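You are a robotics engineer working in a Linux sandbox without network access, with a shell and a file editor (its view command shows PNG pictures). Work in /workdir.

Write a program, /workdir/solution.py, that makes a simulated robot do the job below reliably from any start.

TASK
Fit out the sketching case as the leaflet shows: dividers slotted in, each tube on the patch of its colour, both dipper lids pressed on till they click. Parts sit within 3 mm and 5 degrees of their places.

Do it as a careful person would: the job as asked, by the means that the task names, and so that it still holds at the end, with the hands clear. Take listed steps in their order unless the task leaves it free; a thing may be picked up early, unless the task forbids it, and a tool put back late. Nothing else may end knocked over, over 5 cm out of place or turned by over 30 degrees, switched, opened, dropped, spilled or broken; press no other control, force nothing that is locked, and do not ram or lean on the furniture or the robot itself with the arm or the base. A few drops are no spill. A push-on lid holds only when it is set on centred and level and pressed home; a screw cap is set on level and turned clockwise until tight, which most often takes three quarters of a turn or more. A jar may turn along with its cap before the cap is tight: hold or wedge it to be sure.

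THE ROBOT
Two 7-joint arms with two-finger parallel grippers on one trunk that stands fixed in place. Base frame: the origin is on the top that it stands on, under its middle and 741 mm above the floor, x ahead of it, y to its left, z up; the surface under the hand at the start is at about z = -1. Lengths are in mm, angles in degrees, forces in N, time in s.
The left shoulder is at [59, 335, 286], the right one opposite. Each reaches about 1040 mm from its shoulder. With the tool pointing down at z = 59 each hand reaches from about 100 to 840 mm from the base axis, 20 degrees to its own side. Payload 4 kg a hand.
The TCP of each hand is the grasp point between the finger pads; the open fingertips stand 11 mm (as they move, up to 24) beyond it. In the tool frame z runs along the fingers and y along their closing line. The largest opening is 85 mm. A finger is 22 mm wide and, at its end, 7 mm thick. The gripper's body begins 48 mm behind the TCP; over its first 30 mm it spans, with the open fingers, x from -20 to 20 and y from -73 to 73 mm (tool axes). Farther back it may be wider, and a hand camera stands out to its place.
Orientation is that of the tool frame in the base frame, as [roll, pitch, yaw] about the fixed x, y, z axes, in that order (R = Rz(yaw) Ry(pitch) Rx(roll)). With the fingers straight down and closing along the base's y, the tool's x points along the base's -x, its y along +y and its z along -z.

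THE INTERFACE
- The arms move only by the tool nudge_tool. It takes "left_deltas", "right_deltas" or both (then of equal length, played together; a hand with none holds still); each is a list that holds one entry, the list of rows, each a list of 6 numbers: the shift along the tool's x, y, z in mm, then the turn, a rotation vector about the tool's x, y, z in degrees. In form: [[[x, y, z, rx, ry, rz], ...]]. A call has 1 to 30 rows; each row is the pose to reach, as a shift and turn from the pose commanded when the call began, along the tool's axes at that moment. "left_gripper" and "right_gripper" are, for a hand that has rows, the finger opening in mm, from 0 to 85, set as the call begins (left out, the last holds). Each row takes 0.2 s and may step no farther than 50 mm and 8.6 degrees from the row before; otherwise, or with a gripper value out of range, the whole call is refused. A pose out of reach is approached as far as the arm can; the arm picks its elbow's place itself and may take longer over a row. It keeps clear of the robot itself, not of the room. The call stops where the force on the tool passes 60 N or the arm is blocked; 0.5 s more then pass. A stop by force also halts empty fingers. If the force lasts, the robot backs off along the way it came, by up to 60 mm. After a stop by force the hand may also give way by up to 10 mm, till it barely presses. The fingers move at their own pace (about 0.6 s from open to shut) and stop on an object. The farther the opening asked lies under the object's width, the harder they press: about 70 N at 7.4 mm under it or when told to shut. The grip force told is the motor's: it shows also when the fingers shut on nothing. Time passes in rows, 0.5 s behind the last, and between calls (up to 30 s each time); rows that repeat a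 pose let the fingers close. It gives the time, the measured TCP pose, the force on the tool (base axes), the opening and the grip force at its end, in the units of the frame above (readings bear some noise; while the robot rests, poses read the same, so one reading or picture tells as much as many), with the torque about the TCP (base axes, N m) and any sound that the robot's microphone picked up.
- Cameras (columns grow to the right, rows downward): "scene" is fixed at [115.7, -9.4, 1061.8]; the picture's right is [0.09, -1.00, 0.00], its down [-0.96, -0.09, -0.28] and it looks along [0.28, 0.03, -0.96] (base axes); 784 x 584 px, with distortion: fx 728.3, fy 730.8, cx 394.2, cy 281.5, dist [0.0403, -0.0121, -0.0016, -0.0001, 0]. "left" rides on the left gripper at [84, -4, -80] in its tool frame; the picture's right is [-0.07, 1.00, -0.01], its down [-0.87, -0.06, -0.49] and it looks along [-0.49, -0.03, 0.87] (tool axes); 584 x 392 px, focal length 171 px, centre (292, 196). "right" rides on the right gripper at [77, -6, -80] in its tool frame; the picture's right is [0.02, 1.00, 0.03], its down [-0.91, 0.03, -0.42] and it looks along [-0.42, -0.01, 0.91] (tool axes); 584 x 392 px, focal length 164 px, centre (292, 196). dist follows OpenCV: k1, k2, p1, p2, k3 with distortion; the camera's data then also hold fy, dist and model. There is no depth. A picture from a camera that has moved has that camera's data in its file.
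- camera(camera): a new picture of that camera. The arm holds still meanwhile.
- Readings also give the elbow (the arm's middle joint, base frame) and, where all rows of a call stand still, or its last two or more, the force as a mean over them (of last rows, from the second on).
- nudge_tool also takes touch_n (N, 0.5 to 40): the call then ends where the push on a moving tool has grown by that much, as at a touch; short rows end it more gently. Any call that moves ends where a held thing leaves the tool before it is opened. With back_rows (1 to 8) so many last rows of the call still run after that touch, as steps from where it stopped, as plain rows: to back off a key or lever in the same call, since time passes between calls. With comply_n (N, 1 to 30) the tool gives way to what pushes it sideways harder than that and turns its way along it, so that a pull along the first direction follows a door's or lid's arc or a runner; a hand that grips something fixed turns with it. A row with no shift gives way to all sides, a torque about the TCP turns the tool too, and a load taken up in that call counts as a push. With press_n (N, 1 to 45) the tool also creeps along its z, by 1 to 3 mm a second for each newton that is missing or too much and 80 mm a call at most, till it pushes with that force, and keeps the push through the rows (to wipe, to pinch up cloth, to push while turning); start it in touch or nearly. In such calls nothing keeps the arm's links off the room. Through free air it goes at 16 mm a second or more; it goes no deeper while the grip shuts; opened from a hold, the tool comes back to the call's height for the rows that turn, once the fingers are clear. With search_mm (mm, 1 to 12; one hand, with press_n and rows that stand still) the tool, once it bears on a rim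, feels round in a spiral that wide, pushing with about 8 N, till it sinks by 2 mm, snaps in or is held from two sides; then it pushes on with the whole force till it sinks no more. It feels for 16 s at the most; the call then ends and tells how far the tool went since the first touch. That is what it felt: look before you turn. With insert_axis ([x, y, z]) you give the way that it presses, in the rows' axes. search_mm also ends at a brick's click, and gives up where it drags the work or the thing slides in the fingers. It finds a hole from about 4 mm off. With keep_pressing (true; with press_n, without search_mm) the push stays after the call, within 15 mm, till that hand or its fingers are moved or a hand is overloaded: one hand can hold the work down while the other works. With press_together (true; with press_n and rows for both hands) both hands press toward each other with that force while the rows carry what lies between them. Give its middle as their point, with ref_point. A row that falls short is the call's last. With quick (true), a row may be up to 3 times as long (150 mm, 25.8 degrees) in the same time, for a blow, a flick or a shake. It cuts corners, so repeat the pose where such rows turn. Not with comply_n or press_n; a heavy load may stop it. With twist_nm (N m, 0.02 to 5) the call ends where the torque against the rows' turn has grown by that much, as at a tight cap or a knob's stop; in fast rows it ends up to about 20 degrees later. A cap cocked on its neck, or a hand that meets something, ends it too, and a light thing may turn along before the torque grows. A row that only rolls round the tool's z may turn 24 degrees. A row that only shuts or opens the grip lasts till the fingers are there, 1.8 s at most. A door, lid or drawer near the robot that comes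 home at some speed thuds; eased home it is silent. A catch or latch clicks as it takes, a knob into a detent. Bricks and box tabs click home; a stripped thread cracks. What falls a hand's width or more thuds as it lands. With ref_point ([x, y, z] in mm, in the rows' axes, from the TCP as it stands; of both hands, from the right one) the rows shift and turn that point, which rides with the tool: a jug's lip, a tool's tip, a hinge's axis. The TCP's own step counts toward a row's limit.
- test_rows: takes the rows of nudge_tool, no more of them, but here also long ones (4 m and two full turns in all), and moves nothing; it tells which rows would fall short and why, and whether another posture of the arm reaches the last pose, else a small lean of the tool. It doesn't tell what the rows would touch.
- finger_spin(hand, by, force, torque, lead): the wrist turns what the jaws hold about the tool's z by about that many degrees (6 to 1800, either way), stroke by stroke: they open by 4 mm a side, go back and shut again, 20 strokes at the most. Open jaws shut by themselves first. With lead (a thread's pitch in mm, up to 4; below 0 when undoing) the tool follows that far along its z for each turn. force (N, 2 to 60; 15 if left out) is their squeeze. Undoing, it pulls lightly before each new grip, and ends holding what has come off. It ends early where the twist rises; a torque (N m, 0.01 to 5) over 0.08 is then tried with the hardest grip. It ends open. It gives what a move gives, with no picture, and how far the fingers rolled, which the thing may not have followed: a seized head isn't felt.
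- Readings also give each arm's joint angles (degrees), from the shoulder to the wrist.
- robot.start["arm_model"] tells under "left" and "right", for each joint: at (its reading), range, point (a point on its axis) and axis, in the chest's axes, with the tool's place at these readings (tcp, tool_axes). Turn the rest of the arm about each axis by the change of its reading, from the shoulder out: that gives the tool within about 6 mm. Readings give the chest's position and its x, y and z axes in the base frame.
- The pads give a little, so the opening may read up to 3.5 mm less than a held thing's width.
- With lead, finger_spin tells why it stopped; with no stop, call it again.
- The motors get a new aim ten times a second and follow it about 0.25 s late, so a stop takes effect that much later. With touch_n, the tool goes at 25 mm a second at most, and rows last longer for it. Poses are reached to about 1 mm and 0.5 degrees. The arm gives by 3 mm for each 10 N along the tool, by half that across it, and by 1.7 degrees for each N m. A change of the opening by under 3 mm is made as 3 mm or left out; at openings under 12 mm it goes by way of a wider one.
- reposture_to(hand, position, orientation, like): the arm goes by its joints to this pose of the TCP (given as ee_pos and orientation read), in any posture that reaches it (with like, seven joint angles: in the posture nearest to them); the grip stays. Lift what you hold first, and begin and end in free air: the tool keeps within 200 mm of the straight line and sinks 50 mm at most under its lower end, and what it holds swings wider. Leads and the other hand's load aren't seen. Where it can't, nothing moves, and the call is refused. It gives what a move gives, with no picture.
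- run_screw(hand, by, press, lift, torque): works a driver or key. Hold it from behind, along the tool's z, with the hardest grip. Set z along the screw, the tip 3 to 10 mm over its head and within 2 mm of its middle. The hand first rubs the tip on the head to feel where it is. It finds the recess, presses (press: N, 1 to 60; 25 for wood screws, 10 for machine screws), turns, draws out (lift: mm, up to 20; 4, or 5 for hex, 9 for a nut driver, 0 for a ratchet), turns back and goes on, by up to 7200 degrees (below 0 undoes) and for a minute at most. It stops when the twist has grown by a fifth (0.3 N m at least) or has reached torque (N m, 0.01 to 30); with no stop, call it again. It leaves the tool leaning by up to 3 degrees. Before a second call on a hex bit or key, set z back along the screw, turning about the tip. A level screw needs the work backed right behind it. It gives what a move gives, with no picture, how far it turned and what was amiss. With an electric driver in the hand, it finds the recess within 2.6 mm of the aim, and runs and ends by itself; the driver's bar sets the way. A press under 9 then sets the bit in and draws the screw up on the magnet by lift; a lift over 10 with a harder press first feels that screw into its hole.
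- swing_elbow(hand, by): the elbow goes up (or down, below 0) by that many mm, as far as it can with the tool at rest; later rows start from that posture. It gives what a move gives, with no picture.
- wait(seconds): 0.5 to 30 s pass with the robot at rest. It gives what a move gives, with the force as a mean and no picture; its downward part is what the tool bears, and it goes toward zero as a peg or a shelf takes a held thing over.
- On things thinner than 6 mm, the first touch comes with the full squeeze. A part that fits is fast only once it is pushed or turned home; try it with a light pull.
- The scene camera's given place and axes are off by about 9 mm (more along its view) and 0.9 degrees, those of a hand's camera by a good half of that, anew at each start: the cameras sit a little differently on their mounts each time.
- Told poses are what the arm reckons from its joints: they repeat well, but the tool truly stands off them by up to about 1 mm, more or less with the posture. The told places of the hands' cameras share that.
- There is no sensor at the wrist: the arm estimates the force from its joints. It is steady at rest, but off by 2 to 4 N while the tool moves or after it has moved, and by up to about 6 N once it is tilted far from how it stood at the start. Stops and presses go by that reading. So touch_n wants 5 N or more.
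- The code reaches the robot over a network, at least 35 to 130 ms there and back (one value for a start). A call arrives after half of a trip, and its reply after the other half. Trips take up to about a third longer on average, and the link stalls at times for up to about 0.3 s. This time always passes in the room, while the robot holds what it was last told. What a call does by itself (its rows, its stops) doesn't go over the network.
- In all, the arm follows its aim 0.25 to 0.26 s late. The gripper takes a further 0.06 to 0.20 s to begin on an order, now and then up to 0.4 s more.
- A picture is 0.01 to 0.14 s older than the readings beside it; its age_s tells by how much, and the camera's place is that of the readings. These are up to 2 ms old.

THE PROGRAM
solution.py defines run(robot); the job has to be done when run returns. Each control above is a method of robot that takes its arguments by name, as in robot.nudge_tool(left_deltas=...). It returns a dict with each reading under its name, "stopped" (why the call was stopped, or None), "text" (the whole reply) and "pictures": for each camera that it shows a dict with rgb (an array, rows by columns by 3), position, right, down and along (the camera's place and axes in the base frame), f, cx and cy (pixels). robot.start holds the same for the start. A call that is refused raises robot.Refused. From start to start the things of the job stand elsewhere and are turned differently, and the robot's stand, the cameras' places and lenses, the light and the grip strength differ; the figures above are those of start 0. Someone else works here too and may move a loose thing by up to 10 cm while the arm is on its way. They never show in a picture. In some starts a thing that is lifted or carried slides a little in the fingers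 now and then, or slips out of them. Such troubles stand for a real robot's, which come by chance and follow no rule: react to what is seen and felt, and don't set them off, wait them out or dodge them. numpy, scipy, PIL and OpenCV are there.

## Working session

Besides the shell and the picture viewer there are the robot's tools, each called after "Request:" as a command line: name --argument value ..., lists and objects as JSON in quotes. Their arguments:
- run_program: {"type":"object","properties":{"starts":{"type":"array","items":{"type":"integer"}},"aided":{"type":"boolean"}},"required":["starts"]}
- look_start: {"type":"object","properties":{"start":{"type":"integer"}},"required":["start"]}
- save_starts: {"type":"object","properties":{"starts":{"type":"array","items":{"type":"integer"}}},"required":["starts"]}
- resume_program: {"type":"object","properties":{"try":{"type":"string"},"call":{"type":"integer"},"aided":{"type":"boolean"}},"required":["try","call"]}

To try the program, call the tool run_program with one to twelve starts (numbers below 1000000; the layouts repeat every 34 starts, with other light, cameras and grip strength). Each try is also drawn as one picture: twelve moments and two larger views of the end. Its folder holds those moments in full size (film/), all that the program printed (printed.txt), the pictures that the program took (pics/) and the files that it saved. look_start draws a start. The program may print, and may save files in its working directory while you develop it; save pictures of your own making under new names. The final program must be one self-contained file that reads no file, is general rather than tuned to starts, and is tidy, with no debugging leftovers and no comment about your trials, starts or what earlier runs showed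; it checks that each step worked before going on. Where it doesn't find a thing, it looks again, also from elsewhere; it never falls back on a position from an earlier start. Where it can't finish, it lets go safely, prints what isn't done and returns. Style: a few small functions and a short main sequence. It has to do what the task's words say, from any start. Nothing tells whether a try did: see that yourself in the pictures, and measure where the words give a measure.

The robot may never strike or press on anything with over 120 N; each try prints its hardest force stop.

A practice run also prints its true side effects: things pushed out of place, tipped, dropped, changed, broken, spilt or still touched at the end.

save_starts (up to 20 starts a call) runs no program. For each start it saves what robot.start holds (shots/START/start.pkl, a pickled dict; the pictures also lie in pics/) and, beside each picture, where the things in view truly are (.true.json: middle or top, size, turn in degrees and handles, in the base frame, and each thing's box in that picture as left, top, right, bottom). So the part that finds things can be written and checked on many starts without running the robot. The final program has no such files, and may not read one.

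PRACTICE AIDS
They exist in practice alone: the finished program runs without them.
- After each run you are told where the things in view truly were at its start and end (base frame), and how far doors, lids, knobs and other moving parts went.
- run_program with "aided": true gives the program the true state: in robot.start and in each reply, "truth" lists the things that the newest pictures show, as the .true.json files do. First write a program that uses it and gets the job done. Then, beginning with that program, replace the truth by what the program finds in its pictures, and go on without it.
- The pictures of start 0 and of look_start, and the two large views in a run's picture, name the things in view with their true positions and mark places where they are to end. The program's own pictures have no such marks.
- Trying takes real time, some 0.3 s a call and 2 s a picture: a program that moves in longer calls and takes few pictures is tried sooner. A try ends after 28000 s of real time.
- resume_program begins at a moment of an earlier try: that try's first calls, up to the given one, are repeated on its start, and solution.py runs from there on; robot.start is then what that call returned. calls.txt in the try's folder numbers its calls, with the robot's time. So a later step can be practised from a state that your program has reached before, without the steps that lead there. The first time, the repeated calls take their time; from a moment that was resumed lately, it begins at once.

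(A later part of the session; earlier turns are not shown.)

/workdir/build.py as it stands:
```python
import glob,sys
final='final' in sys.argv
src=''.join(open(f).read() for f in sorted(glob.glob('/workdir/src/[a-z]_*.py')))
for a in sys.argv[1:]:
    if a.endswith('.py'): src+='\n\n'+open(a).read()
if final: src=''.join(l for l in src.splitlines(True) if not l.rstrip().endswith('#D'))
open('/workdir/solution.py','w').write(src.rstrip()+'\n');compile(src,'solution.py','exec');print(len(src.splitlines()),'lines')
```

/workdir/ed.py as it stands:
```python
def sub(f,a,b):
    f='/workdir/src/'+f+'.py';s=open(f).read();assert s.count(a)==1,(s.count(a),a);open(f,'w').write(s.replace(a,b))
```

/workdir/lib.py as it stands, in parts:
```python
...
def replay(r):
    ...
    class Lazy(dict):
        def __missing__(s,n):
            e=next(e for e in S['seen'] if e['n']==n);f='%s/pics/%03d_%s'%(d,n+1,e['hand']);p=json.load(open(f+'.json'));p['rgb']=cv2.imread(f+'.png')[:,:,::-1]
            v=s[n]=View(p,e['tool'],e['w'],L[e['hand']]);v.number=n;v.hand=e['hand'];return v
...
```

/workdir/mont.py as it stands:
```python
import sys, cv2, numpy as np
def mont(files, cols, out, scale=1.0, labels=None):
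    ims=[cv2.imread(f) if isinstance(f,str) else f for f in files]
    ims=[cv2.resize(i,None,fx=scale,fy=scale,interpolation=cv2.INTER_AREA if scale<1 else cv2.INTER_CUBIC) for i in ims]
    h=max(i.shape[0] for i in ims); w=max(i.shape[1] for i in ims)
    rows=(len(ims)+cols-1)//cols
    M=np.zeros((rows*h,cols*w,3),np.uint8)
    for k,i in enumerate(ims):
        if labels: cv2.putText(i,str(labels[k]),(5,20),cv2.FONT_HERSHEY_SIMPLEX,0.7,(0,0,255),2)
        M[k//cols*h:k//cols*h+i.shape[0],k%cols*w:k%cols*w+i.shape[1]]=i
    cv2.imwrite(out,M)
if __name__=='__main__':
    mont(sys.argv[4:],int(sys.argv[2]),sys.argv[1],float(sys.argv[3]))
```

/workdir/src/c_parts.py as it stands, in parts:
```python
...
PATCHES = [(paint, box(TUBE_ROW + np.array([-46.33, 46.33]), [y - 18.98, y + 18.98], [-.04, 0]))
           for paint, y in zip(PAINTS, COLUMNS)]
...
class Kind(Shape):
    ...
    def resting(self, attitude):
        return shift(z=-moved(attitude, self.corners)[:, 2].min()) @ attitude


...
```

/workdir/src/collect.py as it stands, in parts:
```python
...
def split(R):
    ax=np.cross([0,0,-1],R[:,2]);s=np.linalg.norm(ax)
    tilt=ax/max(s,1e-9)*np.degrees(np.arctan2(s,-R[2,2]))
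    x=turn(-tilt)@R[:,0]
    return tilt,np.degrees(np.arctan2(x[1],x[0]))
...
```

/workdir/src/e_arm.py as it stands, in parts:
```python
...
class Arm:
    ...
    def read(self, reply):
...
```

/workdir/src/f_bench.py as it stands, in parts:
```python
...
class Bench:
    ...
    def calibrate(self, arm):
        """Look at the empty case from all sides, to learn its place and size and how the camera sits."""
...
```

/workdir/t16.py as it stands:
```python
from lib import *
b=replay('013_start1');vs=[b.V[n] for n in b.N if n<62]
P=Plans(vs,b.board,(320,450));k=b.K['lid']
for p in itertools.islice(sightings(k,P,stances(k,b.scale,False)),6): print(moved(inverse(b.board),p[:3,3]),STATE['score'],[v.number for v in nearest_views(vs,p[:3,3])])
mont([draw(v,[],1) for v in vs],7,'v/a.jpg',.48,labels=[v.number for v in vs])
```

```bash
cd /workdir && ls runs/013_start1/pics/*.png | sed 's/.*\///' | tr '\n' ' '; python3 - <<'E'
s=open('lib.py').read()
s=s.replace("e=next(e for e in S['seen'] if e['n']==n);f='%s/pics/%03d_%s'%(d,n+1,e['hand']);","i,e=next((i,e) for i,e in enumerate(S['seen']) if e['n']==n);f=sorted(glob.glob(d+'/pics/*.png'),key=lambda f:int(f.split('/')[-1].split('_')[0]))[3+i][:-4];")
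open('lib.py','w').write(s)
E
python3 t16.py
```

```text
000_left.png 000_right.png 000_scene.png 004_right.png 007_right.png 011_right.png 014_right.png 016_right.png 018_right.png 021_right.png 023_right.png 025_right.png 028_right.png 030_right.png 032_right.png 035_right.png 037_right.png 039_right.png 042_right.png 046_left.png 048_left.png 052_left.png 055_left.png 057_left.png 060_left.png 063_left.png 065_left.png 068_left.png 070_left.png 073_left.png 075_left.png 079_left.png 081_left.png 084_left.png 091_left.png 094_left.png 096_left.png 098_left.png 100_left.png 102_left.png [-216.5   -52.5   -11.11] 1.4442445 [34, 14, 12, 5, 42, 48]
[ -86.   -228.      0.39] 1.322437 [28, 26, 30, 32, 24, 5]
[ 118.   -237.    -11.11] 1.1427846 [22, 20, 24, 18, 28, 26]
[-138.5  -193.5   -11.11] 0.90163386 [26, 32, 34, 24, 5, 10]
[-140.    354.      0.39] 0.884755 [52, 54, 56, 37]
[-140.    282.      0.39] 0.88046324 [52, 58, 56, 39, 37]
```

```bash
cd /workdir && python3 - <<'E'
from ed import sub
sub('f_bench',"[(-180, 80, -90), (-140, 270, -90), (0, 320, -90), (90, 250, -90), (-30, 190, -90), (150, 90, -90)]","[(-190, 50, 90), (160, 70, 90), (30, 210, 90), (70, 200, -90), (30, 310, -90), (-130, 280, -90), (-110, 170, -90)]")
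sub('f_bench',"            self.calibrate(arm)\n","            views += self.calibrate(arm)\n")
sub('f_bench',"lens.mount), seen)  #D\n","lens.mount), seen)  #D\n        return views\n")
sub('c_parts',"(PATCHES + [('walnut', wall) for wall in walls] +","([('walnut', wall) for wall in walls] + PATCHES +")
sub('d_search',"STATE['both'] = resting.support, free.support","STATE['both'] = np.array([resting.support, free.support])")
sub('g_handling',"    finally:\n","    except Trouble as trouble:\n        print(trouble)\n    finally:\n")
E
python3 build.py
```

```text
1246 lines
```

Request:
run_program --starts '[1,6,8]' --aided true

```text
start 1: the program ran to its end; ended at 1652 s after 875 calls; force stops 0; side effects: none; picture: runs/014_start1/film.png
truly, at the start (base frame, mm): long divider middle [469.0, 241.0, 20.0], turned 7.0 degrees; long divider middle [465.0, 276.0, 20.0], turned -173.0 degrees; short divider middle [460.0, 315.0, 20.0], turned -173.0 degrees; short divider middle [456.0, 353.0, 20.0], turned -173.0 degrees; short divider middle [451.0, 391.0, 20.0], turned -173.0 degrees; short divider middle [447.0, 429.0, 20.0], turned 7.0 degrees; yellow gouache tube middle [469.0, -233.0, 13.0], turned 171.0 degrees; red gouache tube middle [408.0, -250.0, 13.0], turned -172.0 degrees; blue gouache tube middle [269.0, -134.0, 3.0], turned 15.0 degrees; green gouache tube middle [288.0, -261.0, 9.0], turned -32.0 degrees; white gouache tube middle [585.0, -250.0, 13.0], turned 121.0 degrees; water dipper middle [448.0, -102.0, 17.0], turned 93.0 degrees; travel brush middle [310.0, 342.0, 15.0], turned 97.0 degrees; water dipper middle [597.0, -168.0, 17.0], turned -2.0 degrees; travel brush middle [261.0, 337.0, 15.0], turned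 97.0 degrees; round sponge middle [340.0, -157.0, 14.0]
truly, at the end (base frame, mm): long divider middle [462.0, 70.0, 18.0], turned -84.0 degrees; long divider middle [410.0, 64.0, 18.0], turned -83.0 degrees; short divider middle [494.0, -3.0, 18.0], turned 7.0 degrees; short divider middle [488.0, 48.0, 18.0], turned 7.0 degrees; short divider middle [482.0, 99.0, 18.0], turned 7.0 degrees; short divider middle [476.0, 150.0, 18.0], turned 7.0 degrees; yellow gouache tube middle [504.0, 180.0, 19.0], turned -83.0 degrees; red gouache tube middle [511.0, 128.0, 19.0], turned -86.0 degrees; blue gouache tube middle [255.0, -199.0, 2.0], turned 39.0 degrees; green gouache tube middle [277.0, -277.0, 2.0], turned -24.0 degrees; white gouache tube middle [520.0, -28.0, 19.0], turned -85.0 degrees; water dipper middle [429.0, 167.0, 22.0], turned 154.0 degrees; travel brush middle [391.0, 67.0, 26.0], turned -83.0 degrees; water dipper middle [430.0, 119.0, 22.0], turned 58.0 degrees; travel brush middle [370.0, 64.0, 26.0], turned -83.0 degrees; round sponge middle [436.0, 65.0, 29.0]
not done green tube
not done blue tube
not done lid
not done lid

start 6: the program ran to its end; ended at 749 s after 484 calls; force stops 0; side effects: sb lid1 is still touched; picture: runs/014_start6/film.png
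truly, at the start (base frame, mm): long divider middle [505.0, 152.0, 23.0], turned 174.0 degrees; long divider middle [509.0, 197.0, 20.0], turned 178.0 degrees; short divider middle [513.0, 231.0, 23.0], turned 174.0 degrees; short divider middle [517.0, 272.0, 23.0], turned -6.0 degrees; short divider middle [522.0, 312.0, 23.0], turned 174.0 degrees; short divider middle [526.0, 352.0, 23.0], turned -6.0 degrees; yellow gouache tube middle [574.0, -341.0, 16.0], turned 21.0 degrees; red gouache tube middle [387.0, -346.0, 16.0], turned 154.0 degrees; blue gouache tube middle [256.0, -328.0, 16.0], turned 174.0 degrees; green gouache tube middle [342.0, -319.0, 16.0], turned -26.0 degrees; white gouache tube middle [482.0, -385.0, 16.0], turned 166.0 degrees; water dipper middle [239.0, -5.0, 15.0], turned -35.0 degrees; travel brush middle [363.0, 295.0, 18.0], turned 84.0 degrees; water dipper middle [282.0, -247.0, 20.0], turned 70.0 degrees; travel brush middle [312.0, 300.0, 18.0], turned 84.0 degrees; round sponge middle [202.0, -369.0, 12.0]
truly, at the end (base frame, mm): long divider middle [459.0, -22.0, 21.0], turned 84.0 degrees; long divider middle [404.0, -16.0, 21.0], turned -96.0 degrees; short divider middle [476.0, -105.0, 21.0], turned -6.0 degrees; short divider middle [481.0, -51.0, 21.0], turned -6.0 degrees; short divider middle [487.0, 2.0, 21.0], turned -6.0 degrees; short divider middle [493.0, 57.0, 21.0], turned -6.0 degrees; yellow gouache tube middle [530.0, 82.0, 22.0], turned -96.0 degrees; red gouache tube middle [524.0, 24.0, 22.0], turned -97.0 degrees; blue gouache tube middle [521.0, -25.0, 22.0], turned -93.0 degrees; green gouache tube middle [332.0, -320.0, 16.0], turned -18.0 degrees; white gouache tube middle [505.0, -134.0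, 22.0], turned -94.0 degrees; water dipper middle [438.0, 35.0, 26.0], turned -33.0 degrees; travel brush middle [363.0, 295.0, 18.0], turned 84.0 degrees; water dipper middle [446.0, 87.0, 26.0], turned 115.0 degrees; travel brush middle [312.0, 300.0, 18.0], turned 84.0 degrees; round sponge middle [202.0, -369.0, 12.0]
not done green tube
not done lid
stuck

start 8: the program ran to its end; ended at 846 s after 546 calls; force stops 0; side effects: sb lid1 is still touched; picture: runs/014_start8/film.png
truly, at the start (base frame, mm): long divider middle [487.0, -168.0, 26.0], turned 6.0 degrees; long divider middle [491.0, -204.0, 26.0], turned 6.0 degrees; short divider middle [495.0, -243.0, 26.0], turned -174.0 degrees; short divider middle [499.0, -281.0, 26.0], turned -174.0 degrees; short divider middle [504.0, -320.0, 26.0], turned 6.0 degrees; short divider middle [508.0, -358.0, 26.0], turned 6.0 degrees; yellow gouache tube middle [411.0, 343.0, 19.0], turned -77.0 degrees; red gouache tube middle [273.0, 298.0, 15.0], turned -76.0 degrees; blue gouache tube middle [499.0, 367.0, 19.0], turned -161.0 degrees; green gouache tube middle [633.0, 298.0, 19.0], turned 176.0 degrees; white gouache tube middle [566.0, 338.0, 19.0], turned 11.0 degrees; water dipper middle [645.0, 206.0, 23.0], turned 25.0 degrees; travel brush middle [647.0, -272.0, 21.0], turned -84.0 degrees; water dipper middle [356.0, 164.0, 23.0], turned 92.0 degrees; travel brush middle [696.0, -267.0, 21.0], turned -84.0 degrees; round sponge middle [388.0, 245.0, 20.0]
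truly, at the end (base frame, mm): long divider middle [497.0, 4.0, 24.0], turned 96.0 degrees; long divider middle [549.0, 10.0, 24.0], turned 96.0 degrees; short divider middle [465.0, 79.0, 24.0], turned -174.0 degrees; short divider middle [470.0, 27.0, 24.0], turned -174.0 degrees; short divider middle [475.0, -24.0, 24.0], turned -174.0 degrees; short divider middle [481.0, -75.0, 24.0], turned -174.0 degrees; yellow gouache tube middle [399.0, 337.0, 19.0], turned -78.0 degrees; red gouache tube middle [234.0, 295.0, 8.0], turned -89.0 degrees; blue gouache tube middle [544.0, 375.0, 12.0], turned 27.0 degrees; green gouache tube middle [436.0, 52.0, 25.0], turned 96.0 degrees; white gouache tube middle [438.0, 100.0, 25.0], turned 98.0 degrees; water dipper middle [530.0, -45.0, 28.0], turned 23.0 degrees; travel brush middle [647.0, -272.0, 21.0], turned -84.0 degrees; water dipper middle [535.0, -97.0, 28.0], turned 63.0 degrees; travel brush middle [696.0, -267.0, 21.0], turned -84.0 degrees; round sponge middle [388.0, 245.0, 20.0]
not done blue tube
not done red tube
not done yellow tube
not done lid
stuck
```

```bash
cd /workdir && ls && wc -l src/*.py && cat src/g_handling.py
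```

```text
boards.pkl
build.py
cal0.pkl
cal1.pkl
cal2.pkl
coarse.pkl
ed.py
exp
found.pkl
found2.pkl
geo.py
lib.py
mont.py
pics
runs
shots
sight.pkl
solution.py
src
start0
t1.py
t10.py
t11.py
t12.py
t13.py
t14.py
t15.py
t16.py
t2.py
t3.py
t4.py
t5.py
t6.py
t7.py
t8.py
t9.py
t_cal.py
t_coarse.py
t_ortho.py
t_show.py
tab.py
v
  143 src/a_geometry.py
  180 src/b_vision.py
   21 src/b_zdebug.py
  133 src/c_parts.py
  120 src/collect.py
  145 src/d_search.py
  198 src/e_arm.py
   68 src/explib.py
  147 src/f_bench.py
  279 src/g_handling.py
 1434 total
# ---------------------------------------------------------------- handling a part

HOVER, LET_GO, REGRASP = 55, 4, 26


def tilt(tool):
    return norm(swing(tool[:3, 2], -UP))


def finger_room(things, tool, *openings):
    points = moved(tool, np.vstack([finger_points(opening) for opening in openings]))
    return min([thing.distance(points).min() for thing in things], default=99)


def above(bench, tool, held, kind, height):
    """The tool's pose raised until the part that it holds is that high over the case's floor."""
    return shift(z=bench.case.position[2] + height - moved(tool @ held, kind.corners)[:, 2].min()) @ tool


def release_pose(bench, tool, width):
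    """The lowest pose over this one in which the fingers can open without meeting the case or the dividers."""
    points = moved(tool, finger_points(width + LET_GO))
    points = points[points[:, 2] < points[:, 2].min() + 25]
    share = min(thing.free_share(points + 40 * UP, points, .7).min()
                for thing in (bench.ground, *bench.around(points.mean(0), 45)))
    return shift(z=40 * (1 - share)) @ tool


def way_in(bench, arm, seat, held, width, tool):
    """The cost and the best of the part's equal poses in a seat that the arm can reach with this hold, or None."""
    options = []
    for symmetry in seat.kind.symmetries:
        goal = bench.case.pose @ seat.pose @ symmetry @ inverse(held)
        if tilt(goal) < (32 if seat in bench.seats else 50):
            drop = release_pose(bench, goal, width)[2, 3] - goal[2, 3]
            options.append((drop + tilt(goal) / 4 + norm(difference(tool, goal)[3:]) / 90, seat.pose @ symmetry, goal))
    for cost, target, goal in sorted(options, key=lambda option: option[0]):
        if cost < REGRASP and all(arm.posture(shift(z=rise) @ goal) is not None for rise in (0, HOVER)):
            return cost, target
    return REGRASP + 10, None


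def spare_seat(bench, arm):
    """A free, level place on the board for the part that the arm holds, and its target there."""
    kind, things, options = arm.held.shape, bench.around(bench.board[:3, 3], 999), []
    footprint = box(np.linspace(-1, 1, 9) * kind.half[0], np.linspace(-1, 1, 4) * (kind.half[1] + 12), [0])
    for x, y, yaw in itertools.product(range(-120, 121, 20), range(-330, -170, 20), range(0, 360, 45)):
        pose = bench.board @ shift(x, y, BOARD * bench.scale) @ turn(z=yaw) @ kind.rest
        room = min(thing.distance(moved(pose, footprint)).min() for thing in things)
        options.append((abs(x) / 40 - min(room, 20), pose))
    for _, pose in sorted(options, key=lambda option: option[0])[:40]:
        seat = Seat(kind, inverse(bench.case.pose) @ pose)
        target = way_in(bench, arm, seat, arm.held.pose, arm.held.width, arm.pose)[1]
        if target is not None:
            return seat, target
    raise Trouble('there is no place to set it down')


def plan_grasp(bench, arm, part, seat):
    """The best way for an arm to take a part: its cost, the grasp, the tool's pose and the opening."""
    kind, things, best = part.shape, bench.around(part.position, 120, part), (150, None, None, None)
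    options = []
    for symmetry, grasp in itertools.product(kind.symmetries, kind.grasps):
        tool = part.pose @ symmetry @ grasp.tool
        if tool[2, 2] < -.68:
            roll = abs(wrap(heading(tool[:, 0]) - heading(tool[:3, 3] - arm.shoulder)))
            options.append((grasp.cost + tilt(tool) / 8 + roll / 90, grasp, tool))
    for least, grasp, tool in sorted(options, key=lambda option: option[0]):
        if least >= best[0] - 3:
            break
        least += 10 * max(0, 1.5 - finger_room([bench.ground], tool, grasp.width, grasp.width + 6)) ** 2
        cost, opening = min((least + (16 - spare) / 2 + 2 * max(0, 4 - room) ** 2, grasp.width + grasp.spare + spare)
                            for spare in (16, 11, 6) for room in [finger_room(things, tool, grasp.width, grasp.width + spare)])
        if cost < best[0] and all(arm.posture(pose, 6, opening) is not None for pose in (tool, hover_pose(bench, tool))):
            cost += way_in(bench, arm, seat, grasp.held, grasp.width, tool)[0]
            best = min(best, (cost, grasp, tool, opening), key=lambda option: option[0])
    return best


def hover_pose(bench, tool):
    hover = tool @ shift(z=-HOVER)
    return shift(z=max(0, bench.board[2, 3] + 75 - hover[2, 3])) @ hover


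def side_views(arm, point, hover):
    """Pictures of a point from both sides of a hovering pose."""
    views = []
    for side in sorted((-65, 65), key=lambda y: norm(moved(hover, [0, y, 0]) - arm.pose[:3, 3])):
        for back in (40, 0, -50):
            pose = shift(*point[:2], hover[2, 3] + 10) @ pointing_down(heading(hover[:, 0])) @ shift(-back, side)
            joints = arm.posture(pose)
            if joints is not None:
                arm.travel(pose, joints)
                views.append(arm.picture())
                break
    return views


def approach(bench, seat):
    """Hover over a part for the seat and see closely how it lies; gives the arm, the part and the grasp."""
    parts = [part for part in bench.loose if part.shape is seat.kind]
    part = min(parts, key=lambda thing: norm(thing.position - bench.case.position) - 20 * thing.position[2] * seat.kind.round)
    for arm in bench.arms_for(part.position):
        bench.park(arm.partner)
        cost, _, tool, opening = plan_grasp(bench, arm, part, seat)
        if tool is not None:
            break
    else:
        raise Trouble('neither hand can take it')
    log('plan', arm.name, cost, opening)  #D
    arm.grip(opening)
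    hover = hover_pose(bench, tool)
    views = side_views(arm, part.position, hover)
    arm.travel(hover, arm.posture(hover, 2))
    views.append(arm.picture())
    bench.loose.remove(part)
    bench.last_place = part.position
    others = bench.around(part.position)
    seen = identify(seat.kind, part.pose, views, bench.ground, others)
    last = fit(seat.kind, seen.pose, views[-1:], [.5] * 6, (1.5,), others)
    log('seen', told(seen, bench.board), 'moved', difference(part.pose, seen.pose), STATE['both'], STATE.get('notch'), 'last', last.support)  #D
    if seen.support < SEEN_WELL or last.support < .6 * SEEN_WELL:
        raise Trouble('it is no longer there')
    bench.loose.append(seen)
    grasp = plan_grasp(bench, arm, seen, seat)[1:]
    if grasp[0] is None:
        raise Trouble('it lies otherwise than it did')
    return arm, seen, grasp


def pick(bench, seat):
    arm, part, (grasp, tool, opening) = approach(bench, seat)
    kind, hover = seat.kind, hover_pose(bench, tool)
    if abs(opening - arm.opening) > 2:
        arm.grip(opening)
    if norm(difference(arm.pose, hover)) > 8:
        arm.travel(hover, arm.posture(hover, 2))
    arm.move(tool @ shift(z=-25))
    arm.feel(tool, touch_n=7)
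    if norm(arm.pose[:3, 3] - tool[:3, 3]) > 2.5:
        arm.move(hover)
        raise Trouble('the fingers met something')
    arm.grip(grasp.width - kind.squeeze)
    bench.loose.remove(part)
    slip = difference(tool, arm.pose) * [1, 0, 1, 0, 1, 0]
    held = inverse(nudged(np.eye(4), slip)) @ grasp.held
    log('gripped', kind.name, arm.opening - grasp.width, arm.squeeze)  #D
    arm.held = Thing(kind, held)
    arm.held.width = grasp.width
    arm.move(shift(z=12) @ arm.pose, speed=30)
    arm.move(above(bench, arm.pose, held, kind, 55), speed=100)
    return arm


def check_hold(arm, view):
    """See how the part sits in the fingers."""
    kind = arm.held.shape
    seen = fit(kind, arm.pose @ arm.held.pose, [view], kind.fixable * [1.5, .5, .7, .5, 1, .5], (4, 3, 2, 1.5))
    log('hold', difference(arm.pose @ arm.held.pose, seen.pose), 'support', seen.support, 'w', arm.opening - arm.held.width, arm.squeeze)  #D
    if seen.support < .15:
        raise Trouble('it is not in the fingers')
    arm.held.pose = inverse(arm.pose) @ seen.pose
    return seen


def aim(bench, arm, target):
    """The tool pose that puts the part on its target, from one picture of both the part and the case."""
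    view = arm.picture()
    bench.follow_case([view], [check_hold(arm, view)])
    return bench.case.pose @ target @ inverse(arm.held.pose)


def slot_in(arm, goal):
    """Lower a divider; where it lands on the edge of a slot, sway it sideways until it drops in."""
    arm.feel(goal, touch_n=6)
    for sway in (1, 2, 3):
        if arm.pose[2, 3] < goal[2, 3] + 1.5:
            break
        log('sway', sway, difference(goal, arm.pose))  #D
        leaning = shift(z=-2) @ arm.pose
        arm.feel(leaning, leaning @ shift(y=sway), leaning @ shift(y=-sway), leaning, speed=6)
        arm.feel(shift(z=goal[2, 3] - arm.pose[2, 3]) @ arm.pose, touch_n=6)


def place(bench, arm, seat):
    kind = seat.kind
    check_hold(arm, arm.picture())
    target = way_in(bench, arm, seat, arm.held.pose, arm.held.width, arm.pose)[1]
    if target is None:
        seat, target = spare_seat(bench, arm)
    arm.travel(above(bench, bench.case.pose @ target @ inverse(arm.held.pose), arm.held.pose, kind, 50))
    goal = aim(bench, arm, target)
    if kind.family == 'divider':
        arm.move(above(bench, goal, arm.held.pose, kind, WALL_TOP * bench.scale + 5))
        goal = aim(bench, arm, target)
        slot_in(arm, goal)
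    else:
        goal = release_pose(bench, goal, arm.held.width)
        arm.feel(goal, touch_n=6)
    log('down', kind.name, difference(bench.case.pose @ target, arm.pose @ arm.held.pose), 'short', arm.pose[2, 3] - goal[2, 3])  #D
    if arm.pose[2, 3] > goal[2, 3] + (8 if kind.name == 'lid' else 2.5):
        raise Trouble('it does not go down into its seat')
    arm.grip(arm.held.width + LET_GO + 8 * (kind.family == 'divider'))
    arm.held = None
    arm.move(shift(z=15) @ arm.pose, shift(z=bench.board[2, 3] + 85 - arm.pose[2, 3]) @ arm.pose, speed=100)
    if seat not in bench.seats:
        bench.loose.append(Thing(kind, bench.case.pose @ seat.pose))
        raise Trouble('it had to be set down for a better grip')


def press_lid(bench, arm, seat):
    top = moved(bench.case.pose @ seat.pose, [0, 0, seat.kind.half[2] + fingertip(0)])
    home, hover = shift(*top) @ pointing_down(heading(arm.pose[:, 0])), arm.pose
    arm.grip(0)
    arm.move(shift(z=15) @ home)
    arm.feel(shift(z=-5) @ home, touch_n=6)
    for force in (12, 20, 30, 42):
        arm.play(np.zeros((6, 6)), press_n=force)
        log('press', force, difference(home, arm.pose), arm.text[-300:] if 'click' in arm.text else '')  #D
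        if 'click' in arm.text:
            break
    arm.move(hover)


def check_seat(bench, arm, seat):
    pose = bench.case.pose @ seat.pose
    views = side_views(arm, pose[:3, 3], arm.pose)
    bench.follow_case(views, [Thing(seat.kind, pose)])
    pose = bench.case.pose @ seat.pose
    seen = fit(seat.kind, pose, views, seat.kind.fixable * [4, 4, 2, 3, 3, 5], (5, 4, 3, 2, 1.5), bench.around(pose[:3, 3]))
    miss = difference(pose, seen.pose)
    log('SEAT', seat.kind.name, miss, 'support', seen.support)  #D
    seat.found = inverse(bench.case.pose) @ seen.pose


def fit_in(bench, seat):
    if seat.kind.name == 'lid':
        seat.pose[:2, 3] = bench.seats[bench.seats.index(seat) - 2].found[:2, 3]
    for _ in range(3):
        try:
            arm = next((arm for arm in bench.arms if arm.held), None)
            if arm is None:
                if bench.missing(seat.kind):
                    bench.look_for(seat.kind, bench.last_place)
                if not any(part.shape is seat.kind for part in bench.loose):
                    break
                arm = pick(bench, seat)
            place(bench, arm, seat)
            if seat.kind.name == 'lid':
                press_lid(bench, arm, seat)
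            check_seat(bench, arm, seat)
            return
        except Trouble as trouble:
            log('TROUBLE', seat.kind.name, trouble)  #D
            for arm in bench.arms:
                if arm.held:
                    bench.last_place = arm.pose[:3, 3]
                    if arm.opening < arm.held.width - seat.kind.squeeze + .7 or arm.opening < .5 or 'fingers' in str(trouble):
                        arm.held = None
                    arm.feel(shift(z=max(0, bench.board[2, 3] + 100 - arm.pose[2, 3])) @ arm.pose)
    print('not done', seat.kind.name)
    if any(arm.held for arm in bench.arms):
        raise Trouble('stuck')
    seat.found = seat.pose


def run(robot):
    bench = Bench(robot)
    try:
        bench.take_stock()
        for seat in bench.seats:
            log('====', seat.kind.name, 'cpu', time.process_time())  #D
            fit_in(bench, seat)
        for arm in bench.arms:
            bench.park(arm)
    except Trouble as trouble:
        print(trouble)
    finally:
        pickle.dump(dict(seen=SEEN, scale=bench.scale, board=bench.board, case=bench.case.pose, lens={a.name: (a.lens.mount, a.lens.balance) for a in bench.arms}), open('state.pkl', 'wb'))  #D
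```

```bash
cd /workdir && cat src/a_geometry.py src/b_vision.py src/b_zdebug.py
```

```text
"""Fit out the sketching case.

Every part is found by fitting its shape to the edges in the hand cameras' pictures. It is
looked at again before it is gripped, in the fingers, and once it has been set down.
Lengths are in mm, angles in degrees; a pose is a 4 x 4 matrix.
"""
import itertools

import cv2
import numpy as np
from scipy.spatial import ConvexHull
from scipy.spatial.transform import Rotation

UP = np.array([0., 0., 1.])


class Trouble(Exception):
    """A step did not work out; the message tells what was seen or felt."""


# ---------------------------------------------------------------- geometry

def shift(x=0., y=0., z=0.):
    pose = np.eye(4)
    pose[:3, 3] = x, y, z
    return pose


def turn(x=0., y=0., z=0.):
    pose = np.eye(4)
    pose[:3, :3] = cv2.Rodrigues(np.radians([x, y, z], dtype=float))[0]
    return pose


def rotvec(pose):
    return Rotation.from_matrix(pose[:3, :3]).as_rotvec(degrees=True)


def inverse(pose):
    return np.linalg.inv(pose)


def moved(pose, points):
    return np.asarray(points, float) @ pose[:3, :3].T + pose[:3, 3]


def norm(vectors):
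    return np.linalg.norm(vectors, axis=-1)


def unit(vectors):
    return vectors / np.maximum(norm(vectors), 1e-9)[..., None]


def heading(vector):
    return np.degrees(np.arctan2(vector[1], vector[0]))


def wrap(angle):
    return (angle + 180) % 360 - 180


def ramp(value, zero, one):
    return np.clip((value - zero) / (one - zero), 0, 1)


def swing(a, b):
    """The least turn that takes direction a to direction b, as a rotation vector."""
    axis = np.cross(a, b)
    return unit(axis) * np.degrees(np.arctan2(norm(axis), np.dot(a, b)))


def box(xs, ys, zs):
    return np.array(list(itertools.product(xs, ys, zs)), float)


def lathe(*rings, sides=24):
    """Corners of a body round the z axis, from rings of (z, radius) or (z, radius in x, radius in y)."""
    angles = np.linspace(0, 2 * np.pi, sides, endpoint=False)
    return np.array([[ring[1] * np.cos(a), ring[-1] * np.sin(a), ring[0]] for ring in rings for a in angles])


class Shape:
    """A union of convex solids, each given as (colour, corners), with sample points on their edges."""

    def __init__(self, solids, scale=1.):
        self.colours = [colour for colour, _ in solids]
        self.hulls = [ConvexHull(scale * np.array(corners)) for _, corners in solids]
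        faces = [np.unique(hull.equations.round(6), axis=0) for hull in self.hulls]
        self.faces = np.vstack(faces)
        self.first_faces = np.cumsum([0] + [len(f) for f in faces[:-1]])
        self.corners = np.vstack([hull.points for hull in self.hulls])
        samples = [(k, *sample) for k, hull in enumerate(self.hulls) for sample in self.edge_samples(hull)]
        owner, points, along, sides, spacing = map(np.array, zip(*samples))
        keep = ((self.distances(points) < .02).sum(1) == 1) & np.array([bool(c) for c in self.colours])[owner]
        self.owner, self.points, self.along, self.sides, self.spacing = (
            a[keep] for a in (owner, points, along, sides, spacing))
        self.sharp = (self.sides[:, 0] * self.sides[:, 1]).sum(1) < .6

    @staticmethod
    def edge_samples(hull):
        for face, k in zip(*np.nonzero(hull.neighbors > np.arange(len(hull.simplices))[:, None])):
            sides = hull.equations[[face, hull.neighbors[face, k]], :3]
            if sides[0] @ sides[1] < .99999:
                a, b = hull.points[np.delete(hull.simplices[face], k)]
                count = int(np.ceil(norm(b - a) ** .65))
                for part in (np.arange(count) + .5) / count:
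                    yield a + (b - a) * part, unit(b - a), sides, norm(b - a) / count

    def distances(self, points):
        """About how far each point lies outside each solid."""
        return np.maximum.reduceat(points @ self.faces[:, :3].T + self.faces[:, 3], self.first_faces, 1)

    def free_share(self, starts, ends, margin):
        """The share of each straight way that is covered before it meets a solid, grown by the margin."""
        a, b = (points @ self.faces[:, :3].T + (self.faces[:, 3] - margin) for points in (starts, ends))
        crossing = a / np.where(a == b, 1e-9, a - b)
        enter = np.maximum.reduceat(np.where(a > 0, np.where(b > 0, 2, crossing), 0), self.first_faces, 1)
        leave = np.minimum.reduceat(np.where((a <= 0) & (b > 0), crossing, 1), self.first_faces, 1)
        return np.where(enter < leave, enter, 1).min(1)


class Thing:
    """A shape at a pose in the base frame."""

    def __init__(self, shape, pose):
        self.shape, self.pose = shape, pose

    @property
    def position(self):
        return self.pose[:3, 3]

    def distance(self, points):
        return self.shape.distances(moved(inverse(self.pose), points)).min(1)

    def free_share(self, starts, ends, margin):
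        back = inverse(self.pose)
        return self.shape.free_share(moved(back, starts), moved(back, ends), margin)

    def hides(self, eye, points, margin=-.05):
        return self.free_share(eye, points, margin) < 1


# ---------------------------------------------------------------- pictures

HUES = {  # hue, its tolerance, least saturation, greatest saturation
    'yellow': (50, 12, .5, 1), 'red': (0, 14, .45, 1), 'blue': (232, 22, .35, 1), 'green': (125, 28, .3, 1),
    'pink': (335, 20, .15, .65), 'teal': (180, 22, .3, 1), 'orange': (34, 12, .5, 1), 'maroon': (335, 22, .35, 1),
    'birch': (40, 16, .12, .55), 'beech': (27, 12, .36, 1), 'walnut': (18, 20, .25, 1), 'brass': (37, 14, .42, 1)}
PAD = Shape([(None, box([-12, 12], [-8.5, 8.5], [-60, 1]))])
PALM = Shape([(None, box([-21, 21], [-80, 80], [-140, -36]))])


def fingertip(opening):
    """How far the fingertips stand beyond the TCP."""
    return 24.5 - 13 * ((opening - 12) / 73) ** 2


def likeness(rgb, colour):
    """How well pixels match a named colour, from 0 to 1."""
    hsv = cv2.cvtColor(np.float32(rgb).reshape(1, -1, 3), cv2.COLOR_RGB2HSV).reshape(rgb.shape)
    hue, saturation, value = np.moveaxis(hsv, -1, 0)
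    if colour == 'black':
        return ramp(value, 105, 65) * ramp(saturation * value, 32, 16)
    if colour == 'white':
        return ramp(value, 110, 170) * ramp(saturation, .24, .12)
    if colour == 'steel':
        return ramp(saturation * value, 50, 25)
    middle, spread, least, most = HUES[colour]
    return (ramp(abs(wrap(hue - middle)), 1.5 * spread, .7 * spread) * ramp(value, 12, 30)
            * ramp(saturation, least - .08, least + .08) * ramp(saturation, most + .16, most))


class View:
    """A picture of a hand camera, with the place it was taken from and the things that block it."""

    def __init__(self, picture, tool, opening, lens):
        self.lens, self.tool = lens, tool
        self.rgb = cv2.GaussianBlur(np.float32(picture['rgb']), (0, 0), .7)
        self.focal, self.centre = picture['f'], np.array([picture['cx'], picture['cy']]) - .5
        self.told = shift(*picture['position'])
        self.told[:3, :3] = np.transpose([picture['right'], picture['down'], picture['along']])
        tips = tool @ shift(z=fingertip(opening))
        self.blockers = [Thing(PALM, tips)] + [Thing(PAD, tips @ shift(y=side * (opening / 2 + 7.5)))
                                               for side in (-1, 1)]

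    @property
    def pose(self):
        return self.told @ self.lens.mount

    def project(self, points):
        local = moved(inverse(self.pose), points)
        return local[..., :2] / np.maximum(local[..., 2:], 1e-3) * self.focal + self.centre

    def sees(self, points, others=()):
        pixels = self.project(points)
        seen = ((pixels > 3) & (pixels < np.array(self.rgb.shape[1::-1]) - 4)).all(1)
        for thing in (*self.blockers, *others):
            seen[seen] = ~thing.hides(self.pose[:3, 3], points[seen], .6)
        return seen

    def colours(self, pixels):
        pixels = np.float32(np.clip(pixels, -9, 9999))
        rgb = cv2.remap(self.rgb, pixels, None, cv2.INTER_CUBIC, borderMode=cv2.BORDER_REPLICATE)
        return rgb.clip(0, 255) * self.lens.balance


class Lens:
    """What has been learnt about a hand camera: its offset from the told place, and its white balance."""

    def __init__(self):
        self.mount, self.balance = np.eye(4), np.ones(3, np.float32)


class Outline:
    """The edges of a thing that show in a view, each sample matched to the best edge near it in the picture."""

    def __init__(self, thing, view, reach, others=()):
        shape, eye = thing.shape, view.pose[:3, 3]
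        facing = np.einsum('nkj,nj->nk', shape.sides, moved(inverse(thing.pose), eye) - shape.points) > 0
        rim = facing[:, 0] != facing[:, 1]
        index = np.flatnonzero(rim | facing.all(1) & shape.sharp & (reach < 2.5))
        points = moved(thing.pose, shape.points[index])
        seen = view.sees(points, others) & ~thing.hides(eye, points)
        index, self.points, self.view = index[seen], points[seen], view
        self.index, self.rim, self.pixels = index, rim[index], view.project(self.points)
        step = view.project(moved(thing.pose, shape.points[index] + .1 * shape.along[index])) - self.pixels
        out = view.project(moved(thing.pose, shape.points[index] + .1 * shape.sides[index].sum(1))) - self.pixels
        self.across = unit(step)[:, ::-1] * [1, -1]
        self.across *= np.where((self.across * out).sum(1) < 0, -1, 1)[:, None]
        self.length = np.minimum(10 * norm(step) * shape.spacing[index], 2.) / 2
        self.offset = self.strength = self.match = np.zeros(len(index))
        self.colours = np.array(shape.colours)[shape.owner[index]]
        if len(index):
            self.search(unit(step), reach)

    def search(self, along, reach):
        offsets = np.arange(-reach - 2.5, reach + 2.6, .5)
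        line = self.pixels[:, None] + offsets[:, None] * self.across[:, None]
        before, middle, after = (self.view.colours(line + k * along[:, None]) for k in (-1, 0, 1))
        rgb = (before + middle + after) / 3
        like = np.zeros(rgb.shape[:2])
        for colour in set(self.colours):
            like[self.colours == colour] = likeness(rgb[self.colours == colour], colour)
        slope = norm(rgb[:, 4:-2] - rgb[:, 2:-4])
        left, peak, right = slope[:, :-2], slope[:, 1:-1], slope[:, 2:]
        clear = np.maximum(peak - .7 * norm(after - before)[:, 4:-4], 0) * (peak >= left) * (peak > right)
        strength = clear ** 2 / (clear ** 2 + 50)
        inside, outside, offsets = like[:, :-8], like[:, 8:], offsets[4:-4]
        fitting = np.where(self.rim[:, None], (.15 + inside) * (1.3 - outside), 1)
        merit = strength * clear ** .3 * fitting * np.exp(-.5 * (offsets / reach) ** 2)
        best = np.arange(len(merit)), merit.argmax(1)
        bend = np.minimum(left[best] - 2 * peak[best] + right[best], -1e-6)
        self.offset = offsets[best[1]] + np.clip(.25 * (left[best] - right[best]) / bend, -.25, .25)
        self.strength, self.match = strength[best], inside[best]

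    def gradients(self):
        """Pixels across the edge for each mm that a sample point moves along the base's axes."""
        pose = self.view.pose
        local = moved(inverse(pose), self.points)
        inward = -(self.across * local[:, :2]).sum(1) / local[:, 2]
        return (np.c_[self.across, inward] * self.view.focal / local[:, 2:]) @ pose[:3, :3].T


def sensitivity(pose, points, gradients):
    """Pixels across each edge for a mm or degree that the points move along or about the pose's axes."""
    local = gradients @ pose[:3, :3]
    return np.c_[local, np.radians(np.cross(moved(inverse(pose), points), local))]


def nudged(pose, step):
    return pose @ shift(*step[:3]) @ turn(*step[3:6])


def difference(a, b):
    """The step that nudges pose a to pose b."""
    relative = inverse(a) @ b
    return np.r_[relative[:3, 3], rotvec(relative)]


def robust_step(rows, outlines, reach, drift, leeway):
    """The step that best explains the outlines' offsets, the unknowns being expected within their leeway."""
    offsets = np.concatenate([o.offset for o in outlines])
    trust = np.concatenate([o.length * o.strength * (.3 + .7 * o.match) for o in outlines])
    stiffness, step = 1 / np.square(leeway), np.zeros(len(leeway))
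    for tolerance in np.geomspace(reach / 1.5, max(reach / 6, .3), 5):
        weighted = rows.T * trust / (1 + ((offsets - rows @ step) / tolerance) ** 2) ** 2
        step = np.linalg.solve(weighted @ rows + np.diag(stiffness), weighted @ offsets - stiffness * drift)
    return step


def fit(shape, pose, views, leeway, reaches=(6, 4, 3, 2, 1.5), others=()):
    """The thing near a pose that best fits the views, with the share of its outline that they bear out."""
    thing = Thing(shape, pose)
    for reach in reaches:
        outlines = [Outline(thing, view, reach, others) for view in views]
        rows = np.vstack([sensitivity(thing.pose, o.points, o.gradients()) for o in outlines])
        step = robust_step(rows, outlines, reach, difference(pose, thing.pose), leeway)
        thing.pose = nudged(thing.pose, step)
    misfit = np.concatenate([o.offset for o in outlines]) - rows @ step
    length = np.concatenate([o.length * o.rim for o in outlines])
    borne = np.concatenate([o.strength * (.1 + .9 * o.match) for o in outlines]) * ramp(abs(misfit), 1.2, .5)
    main = length * np.concatenate([o.colours == shape.colours[0] for o in outlines])
    coloured = np.concatenate([o.match for o in outlines]) @ main / (main.sum() + .1)
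    thing.support = borne @ length / (length.sum() + 5) * ramp(coloured, 0, .4)
    return thing


def calibrate(solids, scale, pose, views, reaches, leeway):
    """Fit the case, its scale and the mount of the views' camera together."""
    lens, case = views[0].lens, Thing(Shape(solids, scale), pose)
    for reach in reaches:
        outlines = [Outline(case, view, reach) for view in views]
        rows = np.vstack([np.c_[sensitivity(case.pose, o.points, o.gradients()),
                                -sensitivity(o.view.pose, o.points, o.gradients()),
                                (o.gradients() * (o.points - case.position)).sum(1)] for o in outlines])
        drift = np.r_[difference(pose, case.pose), difference(np.eye(4), lens.mount), 0]
        step = robust_step(rows, outlines, reach, drift, leeway)
        lens.mount, scale = nudged(lens.mount, step[6:]), scale * (1 + step[12])
        case = Thing(Shape(solids, scale), nudged(case.pose, step))
    return case, scale


import pickle, time, re  #D
np.set_printoptions(suppress=True, precision=2, linewidth=250)  #D
LOG, SEEN, STATE = [], [], {}  #D
def log(*a):  #D
    if not LOG: LOG.append(open('log.txt', 'w'))  #D
    print(*[re.sub(r' +', ' ', str(np.round(x, 2) if isinstance(x, (float, np.floating)) else x)) for x in a], file=LOG[0], flush=True)  #D
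def trace(arm, reply):  #D
    STATE['reply'] = reply  #D
    if reply['t'] > 0: STATE['calls'] = STATE.get('calls', 0) + 1  #D
    known = ('left', 'right', 'chest', 'text', 'pictures', 'stopped', 'truth', 'arm_model')  #D
    extra = {k: v for k, v in reply.items() if k != 't' and not k.startswith(known)}  #D
    at = arm.pose if arm.room is None else inverse(arm.room.pose) @ arm.pose  #D
    log('   .', STATE.get('calls'), arm.name[0], 't', reply['t'], at[:3, 3], 'az', heading(at[:, 0]), swing(-UP, at[:3, 2])[:2], 'F', arm.force, 'M', arm.torque, 'w', arm.opening, arm.squeeze, 'J', arm.joints.round().astype(int), arm.stopped or '', extra or '')  #D
def record(arm, view):  #D
    STATE['calls'] = view.number = STATE.get('calls', 0) + 1  #D
    SEEN.append(dict(n=view.number, hand=arm.name, tool=arm.pose, w=arm.opening))  #D
    log('   . %d picture' % view.number)  #D
def told(part, frame):  #D
    p = inverse(frame) @ part.pose  #D
    s = '%s %s yaw %.1f tilt %s support %.2f' % (part.shape.name, p[:3, 3].round(1), heading(p[:, 0]), swing(UP, p[:3, 2])[:2].round(1), part.support)  #D
    return s  #D
```

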